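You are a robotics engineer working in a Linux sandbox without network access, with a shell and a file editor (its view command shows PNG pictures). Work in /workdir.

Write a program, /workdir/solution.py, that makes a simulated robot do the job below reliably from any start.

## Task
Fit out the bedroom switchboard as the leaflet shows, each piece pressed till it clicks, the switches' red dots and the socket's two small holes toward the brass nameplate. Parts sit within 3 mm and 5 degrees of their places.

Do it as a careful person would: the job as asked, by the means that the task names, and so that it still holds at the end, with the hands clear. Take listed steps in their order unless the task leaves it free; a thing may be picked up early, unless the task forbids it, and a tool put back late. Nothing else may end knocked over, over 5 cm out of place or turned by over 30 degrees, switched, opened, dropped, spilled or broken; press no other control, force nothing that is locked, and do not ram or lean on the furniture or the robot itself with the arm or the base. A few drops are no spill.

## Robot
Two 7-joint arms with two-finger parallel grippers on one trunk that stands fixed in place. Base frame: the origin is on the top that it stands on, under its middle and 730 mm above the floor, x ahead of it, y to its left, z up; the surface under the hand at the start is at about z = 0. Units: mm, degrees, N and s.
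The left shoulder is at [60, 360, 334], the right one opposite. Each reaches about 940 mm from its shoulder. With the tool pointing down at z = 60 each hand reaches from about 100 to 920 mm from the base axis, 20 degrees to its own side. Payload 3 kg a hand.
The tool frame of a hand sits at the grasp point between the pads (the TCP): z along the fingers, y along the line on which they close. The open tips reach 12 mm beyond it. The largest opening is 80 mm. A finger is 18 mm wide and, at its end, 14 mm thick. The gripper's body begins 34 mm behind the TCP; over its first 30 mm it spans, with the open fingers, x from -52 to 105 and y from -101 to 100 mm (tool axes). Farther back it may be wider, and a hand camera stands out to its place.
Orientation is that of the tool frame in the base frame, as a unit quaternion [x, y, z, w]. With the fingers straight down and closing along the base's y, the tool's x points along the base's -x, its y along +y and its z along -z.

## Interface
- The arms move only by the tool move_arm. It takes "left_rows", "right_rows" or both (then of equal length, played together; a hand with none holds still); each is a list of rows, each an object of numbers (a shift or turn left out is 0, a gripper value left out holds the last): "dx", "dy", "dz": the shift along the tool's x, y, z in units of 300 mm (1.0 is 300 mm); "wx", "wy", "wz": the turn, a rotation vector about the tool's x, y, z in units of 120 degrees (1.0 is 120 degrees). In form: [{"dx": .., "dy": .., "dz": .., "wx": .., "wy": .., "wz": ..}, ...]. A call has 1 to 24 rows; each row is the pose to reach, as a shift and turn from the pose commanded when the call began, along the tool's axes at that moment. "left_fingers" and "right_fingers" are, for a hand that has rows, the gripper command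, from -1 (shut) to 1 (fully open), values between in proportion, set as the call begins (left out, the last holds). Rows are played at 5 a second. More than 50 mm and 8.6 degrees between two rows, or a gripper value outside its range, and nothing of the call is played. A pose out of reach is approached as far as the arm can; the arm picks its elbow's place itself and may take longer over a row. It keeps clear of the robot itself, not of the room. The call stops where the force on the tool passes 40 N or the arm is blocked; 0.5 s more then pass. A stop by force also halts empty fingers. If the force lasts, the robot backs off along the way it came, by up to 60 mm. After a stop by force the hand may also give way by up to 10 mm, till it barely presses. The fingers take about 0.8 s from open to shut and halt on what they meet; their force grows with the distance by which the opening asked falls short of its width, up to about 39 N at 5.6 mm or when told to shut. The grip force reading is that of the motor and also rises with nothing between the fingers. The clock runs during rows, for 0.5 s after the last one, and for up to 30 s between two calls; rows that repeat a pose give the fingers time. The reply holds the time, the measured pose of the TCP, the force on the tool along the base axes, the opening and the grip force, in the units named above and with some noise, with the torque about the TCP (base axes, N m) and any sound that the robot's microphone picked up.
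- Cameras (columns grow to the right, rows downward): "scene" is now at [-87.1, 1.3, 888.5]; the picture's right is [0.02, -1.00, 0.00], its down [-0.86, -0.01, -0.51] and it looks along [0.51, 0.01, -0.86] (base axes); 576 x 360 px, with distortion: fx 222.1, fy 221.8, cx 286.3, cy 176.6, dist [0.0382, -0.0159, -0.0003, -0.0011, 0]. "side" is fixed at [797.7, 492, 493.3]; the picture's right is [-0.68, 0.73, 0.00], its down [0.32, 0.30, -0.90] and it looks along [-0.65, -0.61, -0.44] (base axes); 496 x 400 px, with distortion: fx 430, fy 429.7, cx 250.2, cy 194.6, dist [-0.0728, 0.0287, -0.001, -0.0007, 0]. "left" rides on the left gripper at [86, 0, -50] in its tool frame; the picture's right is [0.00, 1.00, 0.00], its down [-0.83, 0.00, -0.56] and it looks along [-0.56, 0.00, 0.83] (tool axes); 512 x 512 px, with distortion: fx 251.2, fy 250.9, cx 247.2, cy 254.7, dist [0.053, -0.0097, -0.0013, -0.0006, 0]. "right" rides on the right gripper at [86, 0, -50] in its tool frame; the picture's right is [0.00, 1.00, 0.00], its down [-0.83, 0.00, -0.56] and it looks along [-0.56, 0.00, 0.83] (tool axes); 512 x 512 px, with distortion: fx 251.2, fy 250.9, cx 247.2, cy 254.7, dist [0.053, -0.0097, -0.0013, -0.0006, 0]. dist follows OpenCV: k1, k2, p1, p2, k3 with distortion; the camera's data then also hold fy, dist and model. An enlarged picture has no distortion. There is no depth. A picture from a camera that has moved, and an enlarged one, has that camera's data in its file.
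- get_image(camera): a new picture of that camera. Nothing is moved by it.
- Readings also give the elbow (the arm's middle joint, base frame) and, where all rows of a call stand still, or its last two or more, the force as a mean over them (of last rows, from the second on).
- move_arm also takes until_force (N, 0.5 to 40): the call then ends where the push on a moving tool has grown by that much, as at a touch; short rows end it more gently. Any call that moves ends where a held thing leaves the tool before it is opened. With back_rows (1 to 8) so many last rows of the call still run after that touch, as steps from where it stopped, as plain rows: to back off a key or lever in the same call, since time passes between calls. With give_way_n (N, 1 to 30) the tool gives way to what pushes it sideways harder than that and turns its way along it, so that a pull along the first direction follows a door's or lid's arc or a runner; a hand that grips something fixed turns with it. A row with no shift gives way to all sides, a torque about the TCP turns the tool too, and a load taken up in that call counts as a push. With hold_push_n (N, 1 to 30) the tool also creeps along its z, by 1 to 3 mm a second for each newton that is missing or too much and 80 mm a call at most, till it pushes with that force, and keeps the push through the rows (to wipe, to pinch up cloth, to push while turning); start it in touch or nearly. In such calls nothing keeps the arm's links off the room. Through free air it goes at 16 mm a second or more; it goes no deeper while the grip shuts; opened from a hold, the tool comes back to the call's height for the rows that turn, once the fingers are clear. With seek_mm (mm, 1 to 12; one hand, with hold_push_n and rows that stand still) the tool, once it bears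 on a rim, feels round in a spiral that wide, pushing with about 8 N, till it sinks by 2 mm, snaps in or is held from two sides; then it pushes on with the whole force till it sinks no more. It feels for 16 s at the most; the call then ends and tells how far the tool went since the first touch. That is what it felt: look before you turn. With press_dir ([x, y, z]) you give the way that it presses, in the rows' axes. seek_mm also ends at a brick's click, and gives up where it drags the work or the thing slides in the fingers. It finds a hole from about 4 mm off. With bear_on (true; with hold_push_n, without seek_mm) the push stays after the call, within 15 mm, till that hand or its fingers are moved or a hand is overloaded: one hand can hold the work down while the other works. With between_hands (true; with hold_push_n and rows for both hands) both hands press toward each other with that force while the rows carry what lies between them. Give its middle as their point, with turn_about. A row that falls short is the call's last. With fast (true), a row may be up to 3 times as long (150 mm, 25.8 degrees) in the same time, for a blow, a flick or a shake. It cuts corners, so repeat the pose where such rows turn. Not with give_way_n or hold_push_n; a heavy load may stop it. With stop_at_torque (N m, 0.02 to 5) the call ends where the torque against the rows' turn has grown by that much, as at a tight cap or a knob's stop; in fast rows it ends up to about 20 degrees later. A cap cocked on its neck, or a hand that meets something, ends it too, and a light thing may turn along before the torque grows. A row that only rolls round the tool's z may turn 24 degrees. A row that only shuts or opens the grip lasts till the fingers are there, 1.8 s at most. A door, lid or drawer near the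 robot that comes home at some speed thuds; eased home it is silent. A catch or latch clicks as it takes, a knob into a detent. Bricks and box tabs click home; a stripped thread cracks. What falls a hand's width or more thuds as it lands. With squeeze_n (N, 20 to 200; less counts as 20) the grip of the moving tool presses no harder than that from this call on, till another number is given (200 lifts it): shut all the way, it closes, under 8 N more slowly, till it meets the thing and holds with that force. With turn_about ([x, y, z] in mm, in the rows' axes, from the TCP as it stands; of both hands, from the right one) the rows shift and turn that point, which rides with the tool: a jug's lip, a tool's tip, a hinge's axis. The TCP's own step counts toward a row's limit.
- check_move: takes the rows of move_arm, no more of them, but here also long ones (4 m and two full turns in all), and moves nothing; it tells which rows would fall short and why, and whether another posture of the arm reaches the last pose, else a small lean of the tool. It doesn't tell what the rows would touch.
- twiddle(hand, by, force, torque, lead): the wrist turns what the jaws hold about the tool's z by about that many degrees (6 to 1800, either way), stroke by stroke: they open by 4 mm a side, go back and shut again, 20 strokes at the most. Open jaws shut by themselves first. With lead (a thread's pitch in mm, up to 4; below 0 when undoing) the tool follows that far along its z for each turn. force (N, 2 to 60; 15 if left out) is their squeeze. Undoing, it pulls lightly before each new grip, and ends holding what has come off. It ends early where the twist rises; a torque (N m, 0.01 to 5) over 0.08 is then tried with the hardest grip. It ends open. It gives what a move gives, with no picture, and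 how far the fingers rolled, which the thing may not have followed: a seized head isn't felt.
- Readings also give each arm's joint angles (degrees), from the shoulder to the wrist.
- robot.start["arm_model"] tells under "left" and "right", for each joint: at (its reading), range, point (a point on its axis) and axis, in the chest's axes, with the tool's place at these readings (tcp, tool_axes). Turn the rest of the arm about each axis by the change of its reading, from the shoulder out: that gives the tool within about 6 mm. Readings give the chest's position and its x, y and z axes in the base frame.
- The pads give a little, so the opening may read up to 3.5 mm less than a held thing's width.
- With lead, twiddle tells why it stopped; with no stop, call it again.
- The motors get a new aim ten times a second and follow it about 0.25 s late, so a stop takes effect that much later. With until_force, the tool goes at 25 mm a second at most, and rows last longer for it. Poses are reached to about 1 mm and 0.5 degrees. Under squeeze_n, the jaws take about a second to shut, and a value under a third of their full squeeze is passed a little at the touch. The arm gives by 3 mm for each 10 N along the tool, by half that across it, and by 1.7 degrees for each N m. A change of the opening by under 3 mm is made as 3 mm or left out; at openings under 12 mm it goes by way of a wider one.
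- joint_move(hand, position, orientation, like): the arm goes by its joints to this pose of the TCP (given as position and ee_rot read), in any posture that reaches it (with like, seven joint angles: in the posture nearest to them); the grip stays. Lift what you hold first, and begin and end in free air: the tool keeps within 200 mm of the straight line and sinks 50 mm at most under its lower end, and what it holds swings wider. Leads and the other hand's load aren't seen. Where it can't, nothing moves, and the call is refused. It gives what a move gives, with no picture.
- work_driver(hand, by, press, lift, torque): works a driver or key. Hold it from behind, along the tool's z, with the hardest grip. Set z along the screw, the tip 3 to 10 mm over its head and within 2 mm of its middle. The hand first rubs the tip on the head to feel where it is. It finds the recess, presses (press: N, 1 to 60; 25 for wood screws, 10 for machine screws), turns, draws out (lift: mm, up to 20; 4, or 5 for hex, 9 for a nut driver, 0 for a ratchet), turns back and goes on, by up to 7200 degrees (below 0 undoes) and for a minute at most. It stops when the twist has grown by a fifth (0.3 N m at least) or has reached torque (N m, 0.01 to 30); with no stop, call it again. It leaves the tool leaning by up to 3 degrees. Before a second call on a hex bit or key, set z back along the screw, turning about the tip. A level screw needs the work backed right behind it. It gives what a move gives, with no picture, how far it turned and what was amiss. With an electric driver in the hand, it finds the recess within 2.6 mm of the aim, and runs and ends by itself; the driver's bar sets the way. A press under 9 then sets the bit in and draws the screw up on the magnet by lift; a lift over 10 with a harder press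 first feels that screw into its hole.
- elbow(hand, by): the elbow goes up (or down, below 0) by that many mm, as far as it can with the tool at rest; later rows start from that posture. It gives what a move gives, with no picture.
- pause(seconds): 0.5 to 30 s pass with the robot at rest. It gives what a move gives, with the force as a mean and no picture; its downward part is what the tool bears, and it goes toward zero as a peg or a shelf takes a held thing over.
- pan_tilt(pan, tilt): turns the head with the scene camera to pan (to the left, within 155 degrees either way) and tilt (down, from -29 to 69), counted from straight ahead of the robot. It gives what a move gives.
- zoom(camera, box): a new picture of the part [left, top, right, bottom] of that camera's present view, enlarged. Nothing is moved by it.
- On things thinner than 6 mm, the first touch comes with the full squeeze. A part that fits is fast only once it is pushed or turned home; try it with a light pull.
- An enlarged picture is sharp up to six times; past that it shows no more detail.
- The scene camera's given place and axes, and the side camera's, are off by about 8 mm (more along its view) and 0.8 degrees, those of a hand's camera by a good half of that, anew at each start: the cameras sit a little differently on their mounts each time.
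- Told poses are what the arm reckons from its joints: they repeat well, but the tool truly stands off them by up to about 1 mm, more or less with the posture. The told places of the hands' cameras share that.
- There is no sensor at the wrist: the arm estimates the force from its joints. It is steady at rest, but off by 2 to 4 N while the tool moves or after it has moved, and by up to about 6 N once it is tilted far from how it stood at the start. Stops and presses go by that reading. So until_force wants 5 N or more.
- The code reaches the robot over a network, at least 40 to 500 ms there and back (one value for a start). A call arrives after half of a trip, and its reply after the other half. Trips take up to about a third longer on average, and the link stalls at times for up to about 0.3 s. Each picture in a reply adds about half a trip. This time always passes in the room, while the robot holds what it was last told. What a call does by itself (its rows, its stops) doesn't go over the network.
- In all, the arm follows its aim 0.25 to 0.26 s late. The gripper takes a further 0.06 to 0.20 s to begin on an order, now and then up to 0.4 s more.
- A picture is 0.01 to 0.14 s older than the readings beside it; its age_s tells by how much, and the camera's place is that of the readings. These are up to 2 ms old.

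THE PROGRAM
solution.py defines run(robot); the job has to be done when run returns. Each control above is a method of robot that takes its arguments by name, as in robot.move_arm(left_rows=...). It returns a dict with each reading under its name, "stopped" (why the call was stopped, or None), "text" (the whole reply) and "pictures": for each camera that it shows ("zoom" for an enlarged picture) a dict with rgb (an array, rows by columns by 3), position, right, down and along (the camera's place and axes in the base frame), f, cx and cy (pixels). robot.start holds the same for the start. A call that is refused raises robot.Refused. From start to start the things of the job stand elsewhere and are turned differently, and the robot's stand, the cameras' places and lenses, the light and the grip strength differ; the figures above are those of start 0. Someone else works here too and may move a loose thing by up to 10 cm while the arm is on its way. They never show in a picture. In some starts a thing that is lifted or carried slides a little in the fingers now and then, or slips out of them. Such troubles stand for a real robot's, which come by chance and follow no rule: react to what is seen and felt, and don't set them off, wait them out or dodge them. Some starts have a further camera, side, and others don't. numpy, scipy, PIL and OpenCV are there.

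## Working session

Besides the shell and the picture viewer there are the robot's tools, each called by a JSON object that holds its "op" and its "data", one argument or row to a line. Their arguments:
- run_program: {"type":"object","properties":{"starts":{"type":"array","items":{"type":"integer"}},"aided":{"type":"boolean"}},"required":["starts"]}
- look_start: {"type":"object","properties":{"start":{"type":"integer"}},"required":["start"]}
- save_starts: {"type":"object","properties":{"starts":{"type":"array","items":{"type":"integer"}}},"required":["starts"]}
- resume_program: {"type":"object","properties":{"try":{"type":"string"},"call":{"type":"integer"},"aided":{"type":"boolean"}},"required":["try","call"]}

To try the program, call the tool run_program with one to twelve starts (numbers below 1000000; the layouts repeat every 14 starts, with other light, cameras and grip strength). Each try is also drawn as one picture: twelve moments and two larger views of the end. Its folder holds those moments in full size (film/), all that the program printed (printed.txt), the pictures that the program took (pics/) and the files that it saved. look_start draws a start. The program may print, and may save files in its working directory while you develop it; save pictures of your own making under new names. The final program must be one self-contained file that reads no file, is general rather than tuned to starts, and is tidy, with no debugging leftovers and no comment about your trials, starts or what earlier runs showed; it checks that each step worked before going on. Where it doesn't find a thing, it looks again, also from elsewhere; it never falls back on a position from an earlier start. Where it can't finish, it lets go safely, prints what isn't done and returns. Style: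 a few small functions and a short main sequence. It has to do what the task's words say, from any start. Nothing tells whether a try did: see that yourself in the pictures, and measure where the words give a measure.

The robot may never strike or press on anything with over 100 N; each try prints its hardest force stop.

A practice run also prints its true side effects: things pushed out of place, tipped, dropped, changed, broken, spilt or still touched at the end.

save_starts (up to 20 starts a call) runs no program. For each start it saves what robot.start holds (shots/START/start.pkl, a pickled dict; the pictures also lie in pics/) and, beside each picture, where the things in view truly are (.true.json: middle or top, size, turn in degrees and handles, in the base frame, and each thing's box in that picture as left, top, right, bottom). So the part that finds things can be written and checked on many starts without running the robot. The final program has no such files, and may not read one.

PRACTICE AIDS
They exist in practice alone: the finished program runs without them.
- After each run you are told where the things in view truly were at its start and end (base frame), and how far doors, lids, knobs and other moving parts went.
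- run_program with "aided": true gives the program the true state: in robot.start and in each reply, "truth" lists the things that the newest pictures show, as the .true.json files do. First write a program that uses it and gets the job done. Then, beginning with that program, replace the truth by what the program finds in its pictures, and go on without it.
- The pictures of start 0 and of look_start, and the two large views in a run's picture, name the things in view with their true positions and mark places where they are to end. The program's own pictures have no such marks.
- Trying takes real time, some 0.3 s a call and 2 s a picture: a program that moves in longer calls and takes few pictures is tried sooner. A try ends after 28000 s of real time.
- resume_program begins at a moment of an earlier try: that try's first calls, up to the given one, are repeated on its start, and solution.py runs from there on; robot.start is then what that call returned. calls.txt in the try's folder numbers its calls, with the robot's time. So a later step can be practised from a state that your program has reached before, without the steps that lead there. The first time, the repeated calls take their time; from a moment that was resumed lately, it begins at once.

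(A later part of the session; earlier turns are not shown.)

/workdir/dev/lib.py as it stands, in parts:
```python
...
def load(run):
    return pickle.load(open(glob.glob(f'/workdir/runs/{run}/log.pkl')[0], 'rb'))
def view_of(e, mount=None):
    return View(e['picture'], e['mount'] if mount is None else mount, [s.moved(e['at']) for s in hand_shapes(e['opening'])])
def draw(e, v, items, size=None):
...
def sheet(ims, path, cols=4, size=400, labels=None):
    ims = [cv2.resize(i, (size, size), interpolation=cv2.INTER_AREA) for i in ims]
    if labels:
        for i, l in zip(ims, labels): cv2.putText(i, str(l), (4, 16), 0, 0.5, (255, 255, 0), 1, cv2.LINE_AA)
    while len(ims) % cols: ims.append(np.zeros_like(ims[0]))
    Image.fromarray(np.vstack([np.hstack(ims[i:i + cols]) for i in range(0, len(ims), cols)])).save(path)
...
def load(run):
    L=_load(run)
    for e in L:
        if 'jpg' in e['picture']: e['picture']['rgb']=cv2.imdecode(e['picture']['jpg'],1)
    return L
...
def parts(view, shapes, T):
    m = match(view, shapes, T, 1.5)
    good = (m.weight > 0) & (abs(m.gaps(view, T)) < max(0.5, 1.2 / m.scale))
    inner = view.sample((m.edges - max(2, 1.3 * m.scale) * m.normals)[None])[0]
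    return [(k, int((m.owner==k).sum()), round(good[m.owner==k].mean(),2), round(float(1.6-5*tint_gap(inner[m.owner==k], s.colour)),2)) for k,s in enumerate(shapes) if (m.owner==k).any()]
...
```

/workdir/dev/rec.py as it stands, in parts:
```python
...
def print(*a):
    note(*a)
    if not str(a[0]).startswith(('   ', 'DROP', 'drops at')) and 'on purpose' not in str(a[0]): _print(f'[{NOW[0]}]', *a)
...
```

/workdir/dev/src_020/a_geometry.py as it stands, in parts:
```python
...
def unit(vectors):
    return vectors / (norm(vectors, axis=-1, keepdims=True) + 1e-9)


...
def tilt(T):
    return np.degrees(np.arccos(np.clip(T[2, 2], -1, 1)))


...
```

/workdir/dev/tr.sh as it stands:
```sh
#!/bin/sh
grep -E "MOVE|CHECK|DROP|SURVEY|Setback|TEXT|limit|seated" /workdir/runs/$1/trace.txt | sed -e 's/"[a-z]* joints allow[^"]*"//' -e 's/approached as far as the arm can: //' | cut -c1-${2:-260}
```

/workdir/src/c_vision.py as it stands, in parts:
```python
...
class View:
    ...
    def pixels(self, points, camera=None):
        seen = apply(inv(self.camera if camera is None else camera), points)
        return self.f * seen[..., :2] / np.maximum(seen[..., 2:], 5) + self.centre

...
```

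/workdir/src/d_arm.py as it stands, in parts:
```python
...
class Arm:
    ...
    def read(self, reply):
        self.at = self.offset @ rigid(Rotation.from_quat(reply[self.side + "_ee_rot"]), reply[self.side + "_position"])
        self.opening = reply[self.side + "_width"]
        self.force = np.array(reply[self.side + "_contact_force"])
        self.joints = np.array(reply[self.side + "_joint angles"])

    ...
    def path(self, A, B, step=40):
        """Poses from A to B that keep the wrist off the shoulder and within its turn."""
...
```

{"op": "resume_program", "data": {
  "try": "021_start55",
  "call": 412,
  "aided": true
}}

```text
start 55: the program ran to its end; ended at 762 s after 23 calls; force stops 1, the hardest at 66 N; side effects: none; picture: runs/025_start55/film.png
truly, at the start (base frame, mm): empty switchboard middle [216.0, 21.0, 26.0], turned -101.0 degrees; indicator module middle [373.0, 368.0, 26.0], turned -86.0 degrees; bell module middle [206.0, 316.0, 26.0], turned -86.0 degrees; socket module middle [287.0, 372.0, 24.0], turned -86.0 degrees; regulator module middle [294.0, 272.0, 29.0], turned -86.0 degrees; switch module middle [201.0, 386.0, 27.0], turned -86.0 degrees; switch module middle [211.0, 246.0, 27.0], turned 94.0 degrees; switch module middle [378.0, 288.0, 27.0], turned -86.0 degrees; cover frame middle [313.0, -223.0, 21.0], turned 1.0 degrees; fan knob middle [254.0, -318.0, 17.0], turned -89.0 degrees; night light middle [399.0, -317.0, 45.0], turned -89.0 degrees; switchboard leaflet middle [570.0, 6.0, 133.0], turned -90.0 degrees; module board middle [291.0, 322.0, 4.0], turned -86.0 degrees
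truly, at the end (base frame, mm): empty switchboard middle [216.0, 20.0, 26.0], turned -101.0 degrees; indicator module middle [234.0, 110.0, 50.0], turned 79.0 degrees; bell module middle [212.0, -3.0, 50.0], turned 79.0 degrees; socket module middle [223.0, 54.0, 48.0], turned -101.0 degrees; regulator module middle [200.0, -59.0, 53.0], turned -101.0 degrees; switch module middle [208.0, -25.0, 51.0], turned -101.0 degrees; switch module middle [216.0, 20.0, 51.0], turned -101.0 degrees; switch module middle [230.0, 87.0, 51.0], turned -101.0 degrees; cover frame middle [216.0, 20.0, 57.0], turned -101.0 degrees; fan knob middle [254.0, -318.0, 17.0], turned -89.0 degrees; night light middle [399.0, -317.0, 45.0], turned -89.0 degrees; module board middle [291.0, 322.0, 4.0], turned -86.0 degrees; switchboard leaflet middle [570.0, 6.0, 133.0], turned -90.0 degrees; cover board middle [313.0, -268.0, 13.0], turned -89.0 degrees
(-3, -3) 733.1 [221.7, 46.8, 66.3] [0.7, 0.1, -0.8] [16.0, 9.8, 38.6, 162.4, -29.9, 11.1, -17.6] 59.3 None 
pause 734.3 [221.7, 46.8, 66.3] [0.8, 0.2, -0.7] [16.0, 9.8, 38.7, 162.4, -29.9, 11.1, -17.6] 59.3 None 
pause 735.5 [221.7, 46.8, 66.3] [0.8, 0.2, -0.7] [16.0, 9.8, 38.7, 162.4, -29.9, 11.1, -17.6] 59.3 None 
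pause 736.7 [221.7, 46.8, 66.3] [0.8, 0.2, -0.7] [16.0, 9.8, 38.7, 162.4, -29.9, 11.1, -17.6] 59.3 None 
pause 737.9 [221.7, 46.8, 66.3] [0.8, 0.2, -0.7] [16.0, 9.8, 38.7, 162.4, -29.9, 11.1, -17.6] 59.3 None 
(3, 3) 739.0 [221.3, 46.0, 65.7] [-1.5, 5.6, 14.9] [16.6, 10.0, 38.0, 162.3, -30.8, 11.0, -17.2] 59.3 None 
(0, 0, 0, 0) 741.6 [221.5, 46.3, 66.0] [0.9, 1.0, -0.2] [16.2, 9.8, 38.4, 162.4, -30.3, 11.0, -17.5] 74.3 None 
pause 742.8 [221.5, 46.3, 66.0] [0.9, 0.9, -0.2] [16.2, 9.8, 38.4, 162.4, -30.3, 11.0, -17.5] 74.3 None 
pause 744.0 [221.5, 46.3, 66.0] [0.9, 0.9, -0.2] [16.2, 9.8, 38.4, 162.4, -30.3, 11.0, -17.5] 74.3 None 
pause 745.2 [221.5, 46.3, 66.0] [0.9, 0.9, -0.2] [16.2, 9.8, 38.4, 162.4, -30.3, 11.0, -17.5] 74.3 None 
(-6, -12, -16, -16) 746.6 [221.5, 46.7, 79.7] [-0.3, 0.9, 0.0] [9.3, 6.0, 48.2, 163.8, -18.3, 12.4, -25.9] 74.3 None 
(0, 0, 0, 0) 748.5 [221.6, 46.8, 79.6] [-0.2, 0.9, 0.0] [9.3, 6.0, 48.2, 163.8, -18.4, 12.4, -25.8] 49.2 None 
(4, 7, 7) 749.8 [222.0, 46.9, 74.3] [-2.0, 3.2, 12.1] [12.2, 7.6, 43.9, 163.2, -24.0, 12.0, -21.7] 48.8 None 
(1, 2, 2) 750.9 [221.7, 46.8, 73.8] [-0.9, 0.2, 0.4] [12.5, 7.7, 43.6, 163.1, -24.4, 12.2, -21.3] 49.2 snap e tool passed its limit at 66 N (th
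pause 752.1 [221.7, 46.9, 73.3] [-0.4, 0.3, 0.4] [12.6, 7.7, 43.4, 163.2, -24.7, 12.0, -21.2] 49.2 None 
pause 753.3 [221.7, 46.8, 73.3] [-0.4, 0.0, 0.0] [12.6, 7.7, 43.5, 163.2, -24.7, 12.0, -21.2] 49.2 None 
pause 754.5 [221.7, 46.8, 73.4] [-0.4, 0.1, 0.0] [12.6, 7.7, 43.5, 163.2, -24.7, 12.0, -21.2] 49.2 None 
pause 755.6 [221.7, 46.8, 73.3] [-0.4, 0.0, 0.0] [12.6, 7.7, 43.5, 163.2, -24.7, 12.0, -21.2] 49.2 None 
pause 756.8 [221.7, 46.8, 73.4] [-0.4, 0.0, 0.0] [12.6, 7.7, 43.5, 163.2, -24.7, 12.0, -21.2] 49.2 None 
pause 758.0 [221.7, 46.8, 73.4] [-0.5, -0.1, -0.1] [12.6, 7.7, 43.5, 163.2, -24.7, 12.0, -21.2] 49.2 None 
pause 759.2 [221.7, 46.8, 73.4] [-0.4, 0.0, -0.1] [12.6, 7.7, 43.4, 163.2, -24.7, 12.0, -21.2] 49.2 None 
pause 760.4 [221.7, 46.8, 73.4] [-0.4, 0.0, -0.1] [12.6, 7.7, 43.5, 163.2, -24.7, 12.0, -21.2] 49.2 None 
(-20, -40) 761.5 [222.3, 47.1, 114.0] [0.6, 0.5, -0.2] [8.1, -7.6, 59.4, 164.4, 20.3, 20.3, -53.0] 49.2 None
```

```bash
cd /workdir; cat > dev/j6.py <<'EOF'
exec(open('/workdir/dev/lib.py').read())
def bend(T, side):
    sh=np.array([60,360*(1 if side=='left' else -1),334.])
    flange=T[:3,3]-207*T[:3,2]-sh; out=unit(flange*(1,1,0))
    wrist=flange-88*unit(out-(out@T[:3,2])*T[:3,2]); far,high=wrist@out,wrist[2]; D=np.hypot(far,high)
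    a=np.arccos(np.clip((392.8**2+D*D-326.6**2)/(2*392.8*D),-1,1))
    return 90-12.1-np.degrees(a-np.arctan2(high,far))-np.degrees(np.arcsin(T[:3,2]@out)), far, np.degrees(np.arcsin(T[:3,2]@np.cross((0,0,1),out)))
if __name__=='__main__':
    rows=[]
    for d in sorted(glob.glob('runs/0[12]*/state.pkl')):
        if int(d[5:8])<17: continue
        ERR,SN=pickle.load(open(d,'rb')); cur=[]
        for e in ERR:
            if e['why']=='insert/press': cur.append(e)
            elif cur:
                b,far,side=bend(cur[-1]['at'],cur[-1]['side'])
                wob=max(norm((q['at']-p['at'])[:2,3]) for p,q in zip(cur,cur[1:])) if len(cur)>1 else 0
                rows.append((b,far,side,wob,max(c['force'][2] for c in cur),sum(not c['ok'] for c in cur),d[5:16],cur[0]['call'])); cur=[]
    a=np.array([r[:6] for r in rows])
    for lo,hi in ((-20,8),(8,10),(10,12),(12,14),(14,16),(16,19),(19,23),(23,30),(30,90)):
        m=(a[:,0]>=lo)&(a[:,0]<hi)
        if m.any(): print(lo,hi,'n',m.sum(),'wobble',np.percentile(a[m,3],[50,90,100]),'F',np.percentile(a[m,4],[50,100]),'stops',a[m,5].sum())
    for r in rows:
        if r[5] or r[3]>1.3: print(np.array(r[:6]),r[6:])
EOF
python3 dev/j6.py; python3 - <<'EOF'
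import pickle
s=pickle.load(open('/workdir/shots/0/start.pkl','rb')); print(s['arm_model']['left']['range'])
EOF
```

```text
-20 8 n 15 wobble [0.54 0.88 0.92] F [19.1 31.7] stops 1.0
8 10 n 30 wobble [0.5  0.68 2.24] F [18.15 33.2 ] stops 4.0
10 12 n 25 wobble [0.36 0.85 1.21] F [15.4 21. ] stops 0.0
12 14 n 44 wobble [0.3 0.6 1.2] F [16.45 39.5 ] stops 1.0
14 16 n 39 wobble [0.36 0.58 1.  ] F [15.1 31.8] stops 2.0
16 19 n 39 wobble [0.41 0.73 0.99] F [17.1 32.8] stops 1.0
19 23 n 43 wobble [0.32 0.51 0.86] F [16.4 38.2] stops 2.0
23 30 n 30 wobble [0.36 0.7  0.92] F [17.5 23.8] stops 0.0
30 90 n 26 wobble [0.34 0.59 0.91] F [19.35 26.5 ] stops 0.0
[  9.06 273.16  -1.3    0.2   31.6    1.  ] ('017_start15', 288)
[ 12.11 286.18  -0.74   0.22  39.5    1.  ] ('017_start16', 309)
[ 14.03 235.76   5.46   0.    -5.9    1.  ] ('017_start20', 61)
[  9.03 265.14  -0.06   0.51  12.     1.  ] ('017_start22', 63)
[ 20.43 298.6    0.27   0.22  35.7    1.  ] ('018_start31', 121)
[ 21.49 385.52  -1.32   0.7   38.2    1.  ] ('018_start34', 874)
[  8.71 262.26  -0.24   1.1   14.     1.  ] ('020_start40', 460)
[  7.96 261.66   0.14   0.45  29.6    1.  ] ('020_start43', 628)
[ 16.   242.34  -0.26   0.61  31.8    1.  ] ('021_start47', 539)
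[ 18.48 355.98  -0.42   0.36  32.8    1.  ] ('021_start47', 604)
[  9.43 263.51  -0.09   2.24  33.2    1.  ] ('021_start55', 411)
[[-164.0, 164.0], [-99.0, 99.0], [-164.0, 164.0], [6.0, 174.0], [-164.0, 164.0], [-33.0, 179.0], [-209.0, 119.0]]
```

```bash
cd /workdir; for s in 47 54; do echo == $s; dev/tr.sh 021_start$s 200 | grep -vE "CHECK|seated" | sed -n '3,22p' | grep -vE "MOVE (bell|regulator)"; done; grep -A32 "MOVE light" runs/021_start47/trace.txt | head -34 | cut -c1-200 | tail -26
```

```text
== 47
[87 t220]     TEXT [] [-30.6, -25.5, -28.6, 153.6, -15.7, 50.1, -16.9] [-0.1, -36.0, -0.1, 142.7, 0.3, 73.3, -0.3]
[114 t263] MOVE indicator [365.7 252.1   8.3] left w45 yaw -87 lean 0 -> seat -90 lean -0 tilt 0>0 0s [-5 16] [-32 -18]
[124 t279] DROP indicator [366.8 253.8 134.7] row 3 of 13
[126 t283] Setback: dropped on purpose.
[183 t431] SURVEY 94s v50-87  MISSING ['indicator'] [('indicator', (468.0, 358.0, 11.0), 84)]
[183 t431] Setback: no indicator was found.
[210 t520] SURVEY 22s v88-104 indicator [469 357  11] t84 (true t84 off 1)
[210 t520] MOVE indicator [485.8 358.5   8.9] right w45 yaw -175 lean 47 -> [312.3 -60.    1.1] 180 lean -30 tilt 84>8 2s [-4  0] [-31 -17]
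[252 t626] SURVEY 19s v109-123 indicator [312 -60  18] t0 (true t0 off 2)
[252 t626] MOVE indicator [311.8 -59.7   0.3] right w45 yaw 179 lean 0 -> seat 90 lean -0 tilt 0>0 0s [24 13] [-11  -6]
[320 t745] MOVE switch [370.3 172.6   9.7] left w45 yaw -87 lean -0 -> seat -90 lean -0 tilt 0>0 0s [ 39 -23] [-39 -22]
[345 t782] MOVE switch [203.2 132.4   9.8] right w45 yaw 93 lean 1 -> [345. -60.   0.] -0 lean -0 tilt 1>0 0s [ 55 -13] [-39 -22]
[363 t819] MOVE switch [345. -60.   0.] left w45 yaw -0 lean -0 -> seat -90 lean -0 tilt 0>0 0s [2 1] [-2  4]
[393 t868] MOVE switch [195.  272.1  10. ] right w22.3 yaw -177 lean -30 -> [310.  60.   0.] 180 lean -30 tilt 0>0 0s [135  24] [-50 -32]
[395 t875]     TEXT [] [-0.1, -36.2, 0.0, 142.9, 0.3, 73.2, -0.3] [-8.1, -34.7, -50.5, 151.9, -32.5, 56.4, -3.6]
[412 t912] MOVE switch [310.  60.   0.] left w45 yaw -90 lean -0 -> seat -90 lean -0 tilt 0>0 0s [-31 -18] [ 7 25]
[442 t962] MOVE frame [ 316.9 -349.8   15.1] left w60 yaw 171 lean 0 -> seat -90 lean 0 tilt 0>0 0s [13 -8] [-26 -13]
== 54
[48 t108] MOVE socket [295.  347.2   9. ] right w45 yaw 88 lean 0 -> seat 85 lean -0 tilt 0>0 0s [-23 -12] [22  7]
[49 t108] MOVE socket [295.  347.2   9. ] right w45 yaw 178 lean -0 -> seat 175 lean -0 tilt 0>0 0s [-23 -12] [22  7]
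[79 t161]     TEXT [] [-36.2, -24.2, -23.2, 153.7, -12.3, 49.5, -19.6] [-0.2, -36.1, 0.3, 142.8, 0.0, 73.4, 0.2]
[104 t192] MOVE indicator [379.5 334.5   9.1] right w45 yaw 88 lean -0 -> seat 86 lean -0 tilt 0>0 0s [-23 -12] [43 18]
[172 t287] MOVE switch [376.8 254.7   9.2] left w45 yaw -92 lean 0 -> seat -95 lean -0 tilt 0>0 0s [29 -3] [43 26]
[182 t300] DROP switch [254.9 109.6 135.8] row 8 of 12
[184 t304] Setback: dropped on purpose.
[201 t350]     TEXT [] [-48.5, -22.8, -10.6, 153.9, -5.5, 48.5, -24.8] [0.0, -36.0, 0.1, 142.7, 0.0, 73.4, 0.0]
[229 t418]     TEXT [] [0.0, -36.0, -0.2, 142.8, 0.1, 73.3, -0.5] [-25.5, -26.4, -33.5, 153.1, -18.5, 51.0, -14.5]
[241 t421] SURVEY 63s v56-87 switch [211 370  28] t0 (true t0 off 2); switch [206 230  28] t0 (true t0 off 1) MISSING ['switch'] [('switch', (469.0, -26.0, 11.0), 84)]
[241 t421] MOVE switch [206.  230.4   9.1] right w22.3 yaw 178 lean -7 -> [345. 240.   8.] 85 lean -7 tilt 0>0 0s [27 26] [-33 -18]
[258 t487] MOVE switch [345. 240.   8.] right w45 yaw 175 lean -0 -> seat 85 lean -0 tilt 0>0 0s [-27 -15] [0 5]
[287 t523] MOVE switch [210.8 369.7   9.6] left w22.3 yaw -2 lean 45 -> [ 345. -120.    0.] -94 lean 45 tilt 0>0 0s [-27 -15] [ 4 -1]
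[305 t556] MOVE switch [ 345. -120.    0.] right w45 yaw -4 lean -0 -> seat 86 lean 0 tilt 0>0 0s [ 16 -29] [-43 -26]
[333 t597] Setback: no switch was found.
[356 t654] SURVEY 28s v108-119 switch [206 149  19] t8 (true t0 off 74)
[356 t654] Setback: no hand can get at the switch.
[534 t1132]   v186 line_up/look board9 sure 0.93 moved [-0.2 -0.3  0.1  0.1 -0.1 -0.1] at [206.9 -87.1   1. ] -90.4
[535 t1134]    entry [ 0.2  0.1 17.   0.3 -0.  -0. ]
[536 t1136]     stopped: row 4 (right hand): TOUCH | heard: None [196.7, -53.3, 99.1] [2.4, -0.4, 1.3] 35.2
[536 t1136]    in [ 0.1 -0.  13.7  0.3 -0.  -0. ]
[537 t1137]     stopped: row 3 (right hand): TOUCH | heard: None [196.9, -53.0, 99.2] [2.0, 0.0, 0.4] 35.2
[537 t1137]    in [-0.2  0.1 13.8  0.3 -0.  -0. ]
[538 t1147]     TEXT ["right joints allow a turn about the tool's z of: [100.0, -270.0]", 'the right tool went since the first touch: [-8.4, -15.5, -13.4]'] [-59.5, -22.9, 0.9, 153.9, 0.5, 48.8, -29.0
[538 t1147]    sought [17.1 -8.5  0.3 -0.3 -3.5  2.5] [-1.8 -7.1 16.9]
[539 t1149]    press -0.1 [ -6.  -11.4  31.8] False
[540 t1150]     stopped: row 3 (right hand): the force on the tool passed its limit at 42 N (the readings are from after the stop) | heard: snap [188.4, -68.9, 84.0] [0.5, 0.2, -5.7] 35.2
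[540 t1150]    press -1.4 [ 0.5  0.2 -5.7] True
[544 t1154]   v187 press/look board9 sure 0.61 moved [ -6.  -11.   -0.2   0.1   0.    2. ] at [197.2 -80.7   0.9] -88.4
[544 t1154]   v187 press/look light sure 0.27 moved [ 0.8 -0.9  0.1  0.4 -0.1 -0.2] at [188.3 -47.2  49.9] -88.6
[544 t1154]   v187 press/look light sure 0.33 moved [-0.4 -0.6 -4.6  0.2 -0.1  0.1] at [187.1 -46.9  45.3] -88.4
[544 t1154]    seated [ 0.6 -0.4 -4.6  0.1  0.2  0.1] 0.33235294117647063
[544 t1154] Setback: the light did not click home.
[548 t1168]   v189 survey/find_board board9 sure 0.82 moved [-0.   0.   0.  -0.1 -0.1 -0. ] at [ 196.6 -102.6   -0.3] -88.3
[548 t1168]   v189 survey/find_board board9 sure 0.59 moved [-0.1  0.  -0.1 -0.1 -0.1 -0. ] at [ 196.6 -102.6   -0.4] 91.7
[550 t1196]     TEXT ['stops so far: 1, the hardest at 42 N'] [0.1, -36.2, 0.0, 142.8, 0.0, 73.4, 0.1] [-40.3, -24.4, -19.0, 153.6, -10.3, 50.1, -21.1]
[593 t1297] SURVEY 38s v188-212 light [189 -67  81] t1 (true t2 off 3)
[593 t1297] MOVE light [188.6 -67.8  47.6] left w36.2 yaw 2 lean 0 -> seat 2 lean 0 tilt 1>1 0s [-28 -15] [35 19]
[598 t1309]   v213 pick/look light sure 0.67 moved [-1.4 -0.4  3.4  0.2 -0.1  0.1] at [187.2 -68.2  51. ] -88.0
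[600 t1313]   v214 pick/look light sure 0.86 moved [ 0.5 -1.1 -0.9 -0.2 -0.1 -0.1] at [187.7 -69.3  50.1] -88.0
[603 t1317]   v215 pick/look light sure 0.90 moved [ 0.2 -0.2  0.  -0.  -0.1  0.1] at [187.7 -69.4  50.2] -88.0
[604 t1319]    press 2.7 [-3.   3.6  7.5] False
[605 t1320]    press 2.7 [-3.5  5.9 14. ] False
```

```bash
cd /workdir; dev/tr.sh 021_start54 220 | grep -vE "CHECK|seated|TEXT" | sed -n '18,32p'; for s in 44 53; do echo == $s;  dev/tr.sh 021_start$s 200 | grep SURVEY | head -6; done; cat dev/wide.py; cat dev/best.py
```

```text
[356 t654] SURVEY 28s v108-119 switch [206 149  19] t8 (true t0 off 74)
[356 t654] Setback: no hand can get at the switch.
[407 t771] SURVEY 67s v120-151 knob [ 233 -318   14] t179 (true t0 off 3) MISSING ['switch'] [('switch', (469.0, -26.0, 11.0), 84)]
[407 t771] Setback: no switch was found.
[442 t894] SURVEY 34s v152-169 switch [206 153  20] t11 (true t0 off 77)
[442 t894] Setback: no hand can get at the switch.
[478 t988] SURVEY 29s v170-186 switch [ 408 -292   25] t83 (true t84 off 273)
[478 t988] Setback: no hand can get at the switch.
[498 t1051] SURVEY 25s v187-197 switch [466 -23  11] t84 (true t84 off 4)
[498 t1051] MOVE switch [484.1 -18.3   9.2] left w45 yaw 15 lean -24 -> [312.4  -0.2   1.1] -5 lean 52 tilt 84>8 1s [-23 -12] [-3 -1]
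[534 t1138] SURVEY 20s v202-211 knob [ 234 -318   14] t179 (true t0 off 3); switch [312   1  19] t0 (true t0 off 1)
[534 t1138] MOVE switch [312.4   0.9   0.7] right w45 yaw -4 lean 8 -> seat 85 lean 7 tilt 0>0 0s [21 19] [-30 -16]
[560 t1178] MOVE frame [ 302.4 -229.3   16. ] left w60 yaw 174 lean -0 -> seat -94 lean -0 tilt 0>0 0s [-36 -20] [35 -5]
[591 t1224] MOVE knob [ 233.8 -318.1   22.9] right w29.7 yaw 2 lean 38 -> [317.8  -0.7  19.1] 175 lean -30 tilt 179>112 11s [-6  0] [-16  -8]
[598 t1252] MOVE knob [ 235.3 -317.8    6.6] left w29.7 yaw -178 lean -9 -> seat 115 lean -15 tilt 6>0 0s [-44 -25] [14  2]
== 44
[57 t145] SURVEY 49s v0-29 socket [294 351  25] t0 (true t0 off 1)
[253 t447] SURVEY 59s v61-92 switch [210 374  28] t0 (true t0 off 2); switch [206 234  27] t0 (true t0 off 2) MISSING ['switch'] [('switch', (480.0, 187.0, 11.0), 84)]
[399 t755] SURVEY 58s v113-137  MISSING ['switch'] [('switch', (480.0, 187.0, 11.0), 84)]
[450 t900] SURVEY 60s v138-165  MISSING ['switch'] [('switch', (480.0, 187.0, 11.0), 84)]
[500 t1050] SURVEY 61s v166-194  MISSING ['switch'] [('switch', (480.0, 187.0, 11.0), 84)]
[550 t1194] SURVEY 58s v195-220  MISSING ['switch'] [('switch', (480.0, 187.0, 11.0), 84)]
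== 53
[46 t116] SURVEY 42s v0-23 socket [289 282  25] t0 (true t0 off 2)
[77 t172] SURVEY 1s v27-39 socket [287 289  25] t0 (true t0 off 1)
[288 t526] SURVEY 8s v82-92 switch [191 239  27] t0 (true t0 off 1)
[351 t654] SURVEY 48s v96-125  MISSING ['switch'] [('switch', (607.0, 216.0, 11.0), 84)]
[409 t823] SURVEY 75s v126-159  MISSING ['switch'] [('switch', (607.0, 216.0, 11.0), 84)]
[463 t986] SURVEY 66s v160-188  MISSING ['switch'] [('switch', (607.0, 216.0, 11.0), 84)]
exec(open('/workdir/dev/lib.py').read())
ims=[];lab=[]
for r in sys.argv[1].split(','):
    L=load(r); idx=[i for i,e in enumerate(L) if 'lookout' in e['why']]
    for i in eval(sys.argv[2]):
        ims.append(L[idx[i]]['picture']['rgb']); lab.append(f'{r} {idx[i]}')
sheet(ims,'/workdir/pics/a.png',3,512,lab)
exec(open('/workdir/dev/lib.py').read())
# RUN:first-last ... : the close views of a survey, with their best fit
ims=[];lab=[]
for a in sys.argv[3:]:
    r,span=a.split(':'); L=load(r); i0,i1=map(int,(span+'-'+span).split('-')[:2])
    for i in range(i0,i1+1):
        e=L[i]
        if 'lookout' in e['why'] or not e['fits'] or ('identify' not in e['why'] and i0!=i1): continue
        f=max(e['fits'],key=lambda f:f['sure']); v=view_of(e); v.blockers+=[Shape(p,BLACK) for p in e['fits'][0]['blockers']]
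        ims.append(draw(e,v,[(shapes_of(f['name']),f['T'])])); lab.append(f"{r[-2:]} {i} {f['name']} {f['sure']:.2f} t{tilt(f['T']):.0f} z{f['T'][2,3]:.0f}")
sheet(ims,'/workdir/pics/a.png',int(sys.argv[1]),int(sys.argv[2]),lab)
```

```bash
cd /workdir; python3 - <<'EOF'
exec(open('/workdir/dev/lib.py').read())
ims=[];lab=[]
for r,a,b,P in (('021_start44',113,137,(480,187,11)),('021_start53',96,125,(607,216,11)),('021_start54',120,151,(469,-26,11))):
    L=load(r); opts=[]
    for i in range(a,b+1):
        e=L[i]
        if 'lookout' in e['why']:
            v=view_of(e); p=v.pixels(np.array([P],float))[0]; opts.append((norm(p-256),i,p))
    _,i,p=min(opts,key=lambda o:o[0]); im=L[i]['picture']['rgb'].copy(); cv2.circle(im,tuple(np.int32(p)),28,(255,0,255),1); ims.append(im); lab.append(f'{r} {i}')
L=load('021_start54')
for i0,i1 in ((108,119),(152,169),(170,186)):
    c=[(f['sure'],i,k) for i in range(i0,i1+1) for k,f in enumerate(L[i]['fits']) if f['name']=='switch' and 'identify' in L[i]['why']]
    _,i,k=max(c); e=L[i]; f=e['fits'][k]; v=view_of(e)
    ims.append(draw(e,v,[(SHAPES['switch'],f['T'])])); lab.append(f"{i} {f['sure']:.2f}"); print(i,parts(v,SHAPES['switch'],f['T']))
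sheet(ims,'pics/a.png',3,480,lab)
EOF
```

```text
117 [(0, 31, np.float64(0.81), 0.16), (1, 44, np.float64(0.61), 1.35), (3, 16, np.float64(0.69), 1.18)]
169 [(0, 50, np.float64(0.22), -0.19), (1, 69, np.float64(0.84), 1.32), (3, 13, np.float64(0.62), 1.18)]
186 [(0, 30, np.float64(0.7), 1.13), (1, 31, np.float64(0.74), 1.2)]
```

View /workdir/pics/a.png

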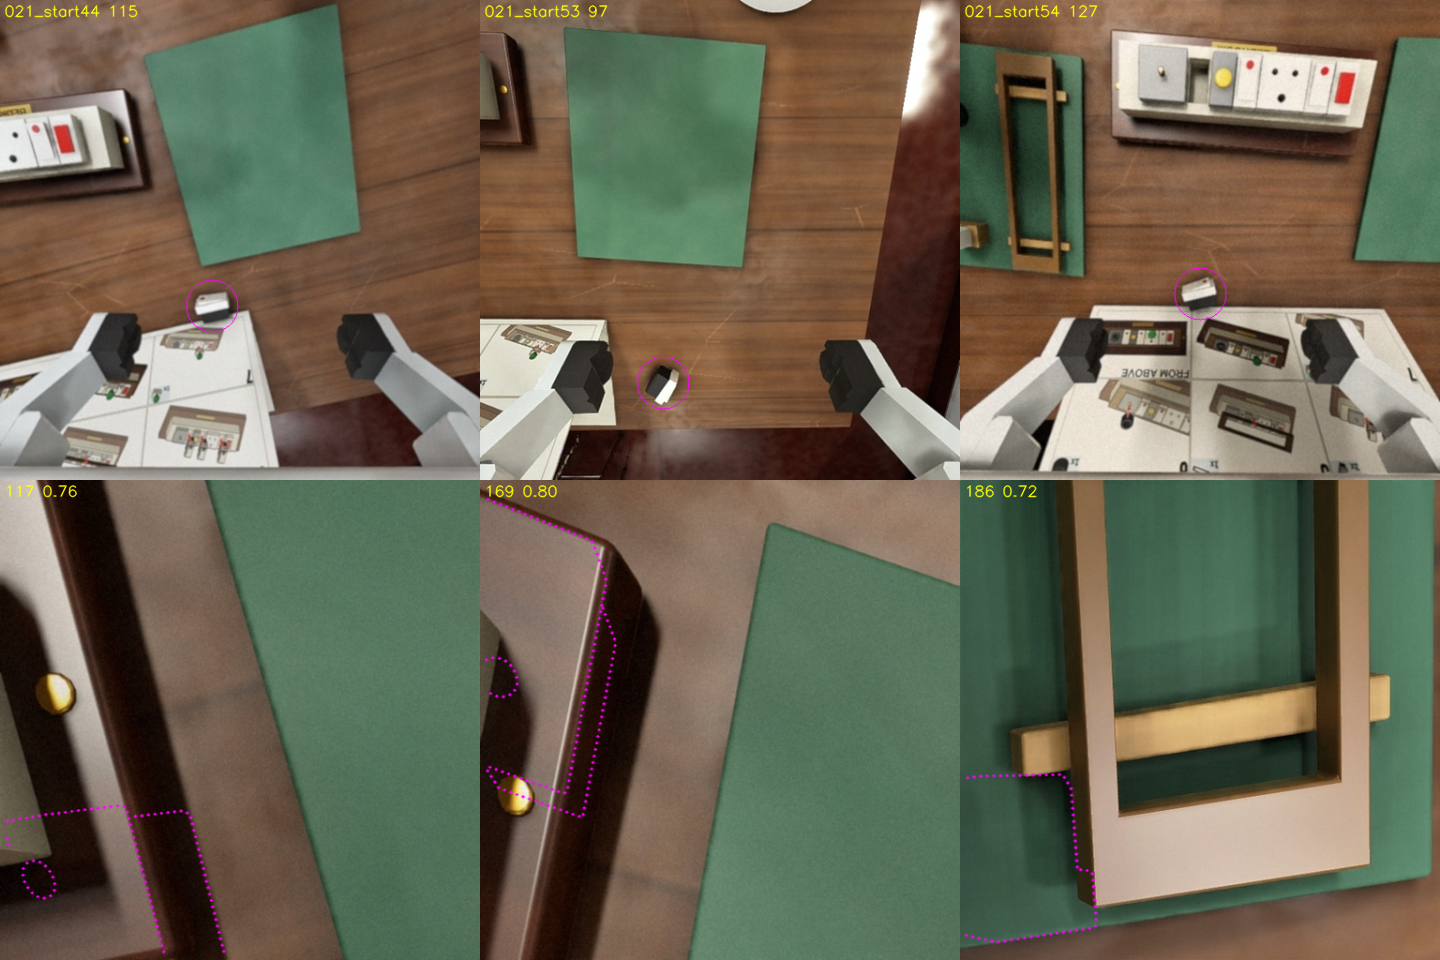

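```bash
cd /workdir; python3 - <<'EOF'
exec(open('/workdir/dev/lib.py').read())
import os
ims=[];lab=[];rows=[]
for d in sorted(glob.glob('runs/021_*')):
    r=os.path.basename(d); L=load(r)
    for i,e in enumerate(L):
        fs=[f for f in e['fits'] if f['name']=='knob']
        if not fs or not any(w in e['why'] for w in('pick','confirm','identify')): continue
        t=[t for t in e['truth'] or [] if t['name']=='fan knob']
        up=max([f['sure'] for f in fs if tilt(f['T'])<20],default=0); dn=max([f['sure'] for f in fs if tilt(f['T'])>160],default=0)
        if t and max(up,dn)>0.6 and (t[0]['tilt']>5 or dn>up-0.05):
            rows.append(f"{r[-2:]} v{i} {e['why'][:7]} true {t[0]['tilt']:.0f} up {up:.2f} dn {dn:.2f}")
            if len(ims)<12: f=max(fs,key=lambda f:f['sure']); ims.append(draw(e,view_of(e),[(SHAPES['knob'],f['T'])])); lab.append(rows[-1][:44].replace('true ','t'))
print('\n'.join(rows)); sheet(ims,'pics/a.png',4,330,lab)
EOF
for s in 45 51; do dev/tr.sh 021_start$s 170 | grep -A7 "DROP knob" | grep -vE "CHECK|TEXT"; done
```

```text
44 v23 confirm true 0 up 0.88 dn 0.88
44 v68 confirm true 0 up 0.81 dn 0.77
44 v118 confirm true 0 up 0.92 dn 0.90
44 v143 confirm true 0 up 0.86 dn 0.87
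44 v171 confirm true 0 up 0.86 dn 0.84
44 v200 confirm true 0 up 0.90 dn 0.90
44 v226 confirm true 0 up 0.88 dn 0.85
44 v253 confirm true 0 up 0.85 dn 0.81
44 v283 confirm true 0 up 0.90 dn 0.90
44 v312 confirm true 0 up 0.87 dn 0.87
44 v340 confirm true 0 up 0.80 dn 0.81
44 v368 confirm true 0 up 0.90 dn 0.88
45 v23 confirm true 0 up 0.77 dn 0.73
45 v38 confirm true 0 up 0.87 dn 0.86
45 v127 confirm true 0 up 0.75 dn 0.75
45 v155 pick/lo true 0 up 0.91 dn 0.91
45 v160 confirm true 0 up 0.88 dn 0.85
46 v22 confirm true 0 up 0.85 dn 0.85
46 v23 confirm true 0 up 0.59 dn 0.63
46 v38 confirm true 0 up 0.93 dn 0.93
46 v59 confirm true 0 up 0.92 dn 0.90
46 v86 confirm true 0 up 0.89 dn 0.88
46 v141 pick/lo true 0 up 0.00 dn 1.00
46 v142 pick/lo true 0 up 0.90 dn 0.89
46 v143 pick/lo true 0 up 0.00 dn 0.90
46 v162 identif true 0 up 0.99 dn 0.97
47 v177 pick/lo true 0 up 0.88 dn 0.89
48 v22 confirm true 0 up 0.92 dn 0.92
48 v83 confirm true 0 up 0.93 dn 0.92
49 v102 confirm true 0 up 0.92 dn 0.90
49 v166 pick/lo true 0 up 0.89 dn 0.89
50 v42 confirm true 0 up 0.91 dn 0.89
51 v114 pick/lo true 0 up 0.93 dn 0.90
51 v115 pick/lo true 0 up 0.90 dn 0.90
52 v43 confirm true 0 up 0.91 dn 0.92
52 v104 confirm true 0 up 0.92 dn 0.92
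52 v120 pick/lo true 0 up 0.83 dn 0.81
53 v38 confirm true 0 up 0.93 dn 0.92
53 v86 confirm true 0 up 0.92 dn 0.91
53 v100 confirm true 0 up 0.91 dn 0.90
53 v131 confirm true 0 up 0.90 dn 0.90
53 v223 confirm true 0 up 0.93 dn 0.92
53 v285 confirm true 0 up 0.92 dn 0.91
53 v315 confirm true 0 up 0.91 dn 0.91
54 v23 confirm true 0 up 0.00 dn 0.94
54 v69 identif true 0 up 0.96 dn 0.95
54 v125 confirm true 0 up 0.00 dn 0.94
54 v160 identif true 0 up 0.96 dn 0.95
54 v207 confirm true 0 up 0.00 dn 0.95
54 v224 pick/lo true 0 up 0.00 dn 1.00
54 v231 pick/lo true 0 up 0.83 dn 0.82
55 v40 confirm true 0 up 0.92 dn 0.92
55 v56 confirm true 0 up 0.92 dn 0.92
55 v127 pick/lo true 0 up 0.84 dn 0.83
[535 t961] DROP knob [ 271.1 -441.9  135.3] row 3 of 39
[537 t965] Setback: dropped on purpose.
[551 t989] SURVEY 0s v157-161 knob [ 273 -447   18] t0 (true t0 off 2)
[551 t989] MOVE knob [ 272.9 -446.7    9.3] right w29.7 yaw -32 lean 22 -> seat 100 lean 22 tilt 0>0 0s [-28 -15] [ 1 -2]
[577 t1024]    seated [ 0.2 -0.  -0.9 -0.  -0.   0. ] 0.9636363636363636
[577 t1024] MOVE light [ 412.  -418.1   10. ] right w36.2 yaw 8 lean 0 -> seat -169 lean -0 tilt 1>0 0s [-28 -15] [ 17 -15]
[604 t1062]    seated [-0.4  0.   1.1  0.  -0.  -0. ] 0.9530201342281879
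[389 t793] DROP knob [ 247.  -430.1  135. ] row 3 of 33
[391 t797] Setback: dropped on purpose.
[406 t828] SURVEY 0s v109-113 knob [ 248 -430   16] t0 (true t0 off 2)
[406 t828] MOVE knob [ 247.5 -429.7    7.6] right w29.7 yaw -31 lean 30 -> seat 86 lean 30 tilt 0>0 0s [-27 -15] [47 22]
[436 t876]    seated [ 0.3 -0.1 -1.2  0.1 -0.1  0. ] 0.9272727272727272
[436 t876] MOVE light [ 389.  -416.2   11.3] right w36.2 yaw 3 lean 0 -> seat 177 lean 0 tilt 0>0 0s [-27 -15] [82 32]
```

View /workdir/pics/a.png

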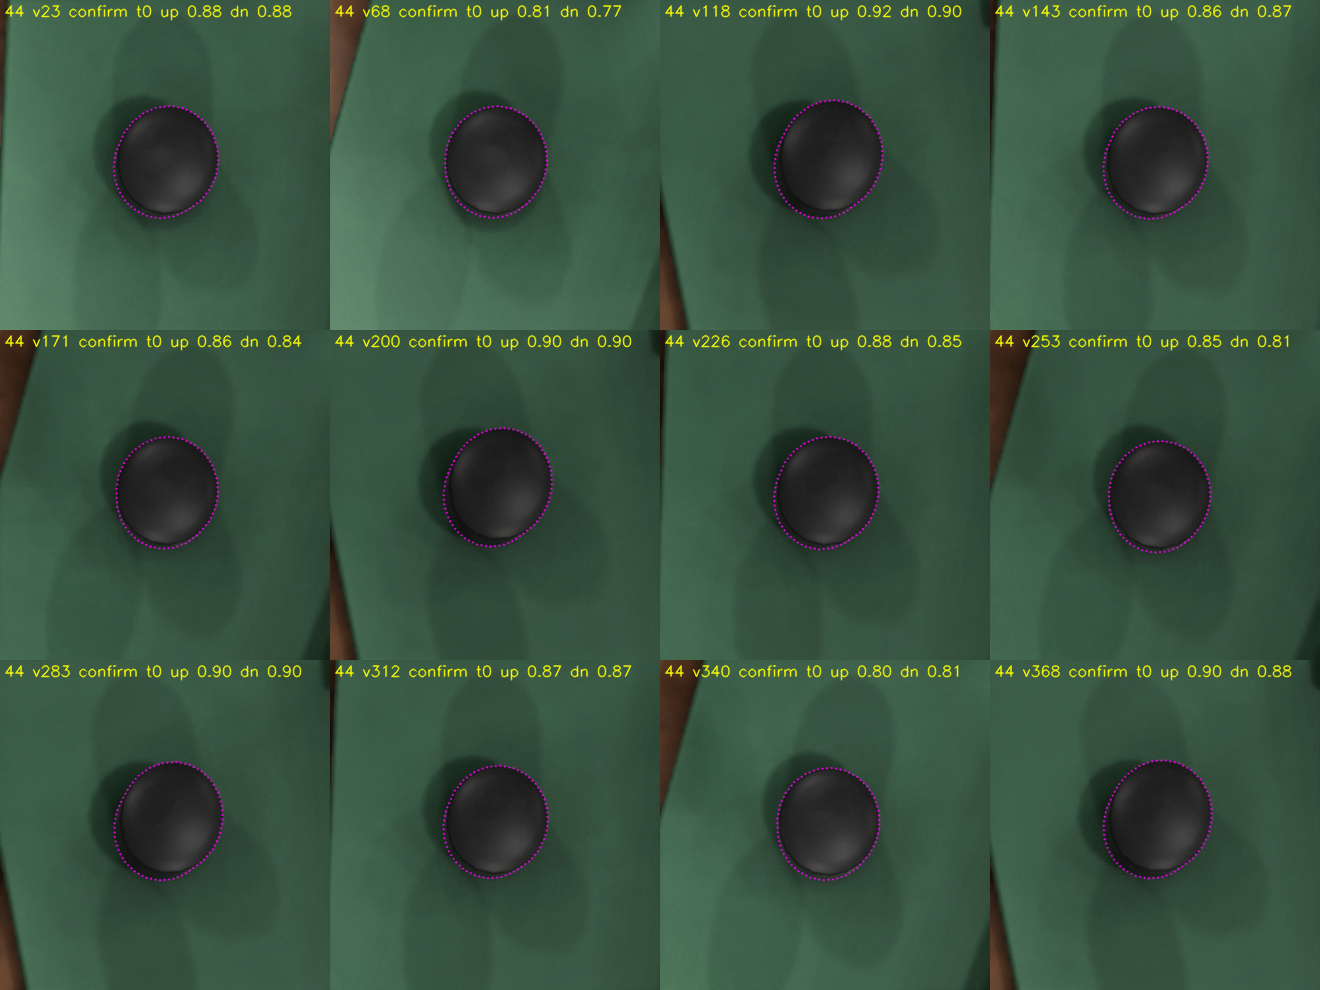

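```bash
cd /workdir; dev/tr.sh 021_start46 190 | grep -A9 "MOVE knob" | grep -vE "CHECK|TEXT" | head -12; python3 - <<'EOF'
exec(open('/workdir/dev/lib.py').read())
L=load('021_start46'); idx=[i for i in range(141,168) if any(f['name']=='knob' for f in L[i]['fits']) and 'lookout' not in L[i]['why']]
def bright(im): return np.uint8(255*(im/255.)**0.6)
sheet([bright(L[i]['picture']['rgb']) for i in idx[:12]],'pics/a.png',4,330,[f"{i} {L[i]['why'][:9]} t{[t['tilt'] for t in L[i]['truth'] if t['name']=='fan knob']}" for i in idx[:12]])
EOF
```

```text
[436 t805] MOVE knob [ 257.4 -433.9   22.8] right w29.7 yaw -90 lean 45 -> [353.2 -60.3  18. ] 178 lean -30 tilt 180>105 15s [24 -4] [-13  -6]
[471 t902] SURVEY 1s v145-151 knob [352 -54  14] t90 (true t90 off 1)
[471 t902] MOVE knob [343.5 -53.4  14.5] left w29.7 yaw -5 lean 45 -> [347.2 179.9  11.9] 178 lean -30 tilt 90>15 3s [38 20] [-15  -7]
[508 t987] SURVEY 4s v156-163 knob [343 179  16] t0 (true t0 off 1)
[508 t987] MOVE knob [343.4 179.3   7.7] left w29.7 yaw -150 lean -0 -> seat 118 lean -0 tilt 0>0 0s [13  6] [-16  -8]
[537 t1035]    seated [-0.6  0.3 -0.8 -0.2  0.   0. ] 1.0
[537 t1035] MOVE light [ 401.9 -437.8   10.9] right w36.2 yaw -1 lean 0 -> seat 177 lean 0 tilt 1>0 0s [ 20 -11] [-16  -8]
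[570 t1091]    seated [-0.4 -0.   0.9  0.  -0.2  0.1] 0.9054054054054054
```

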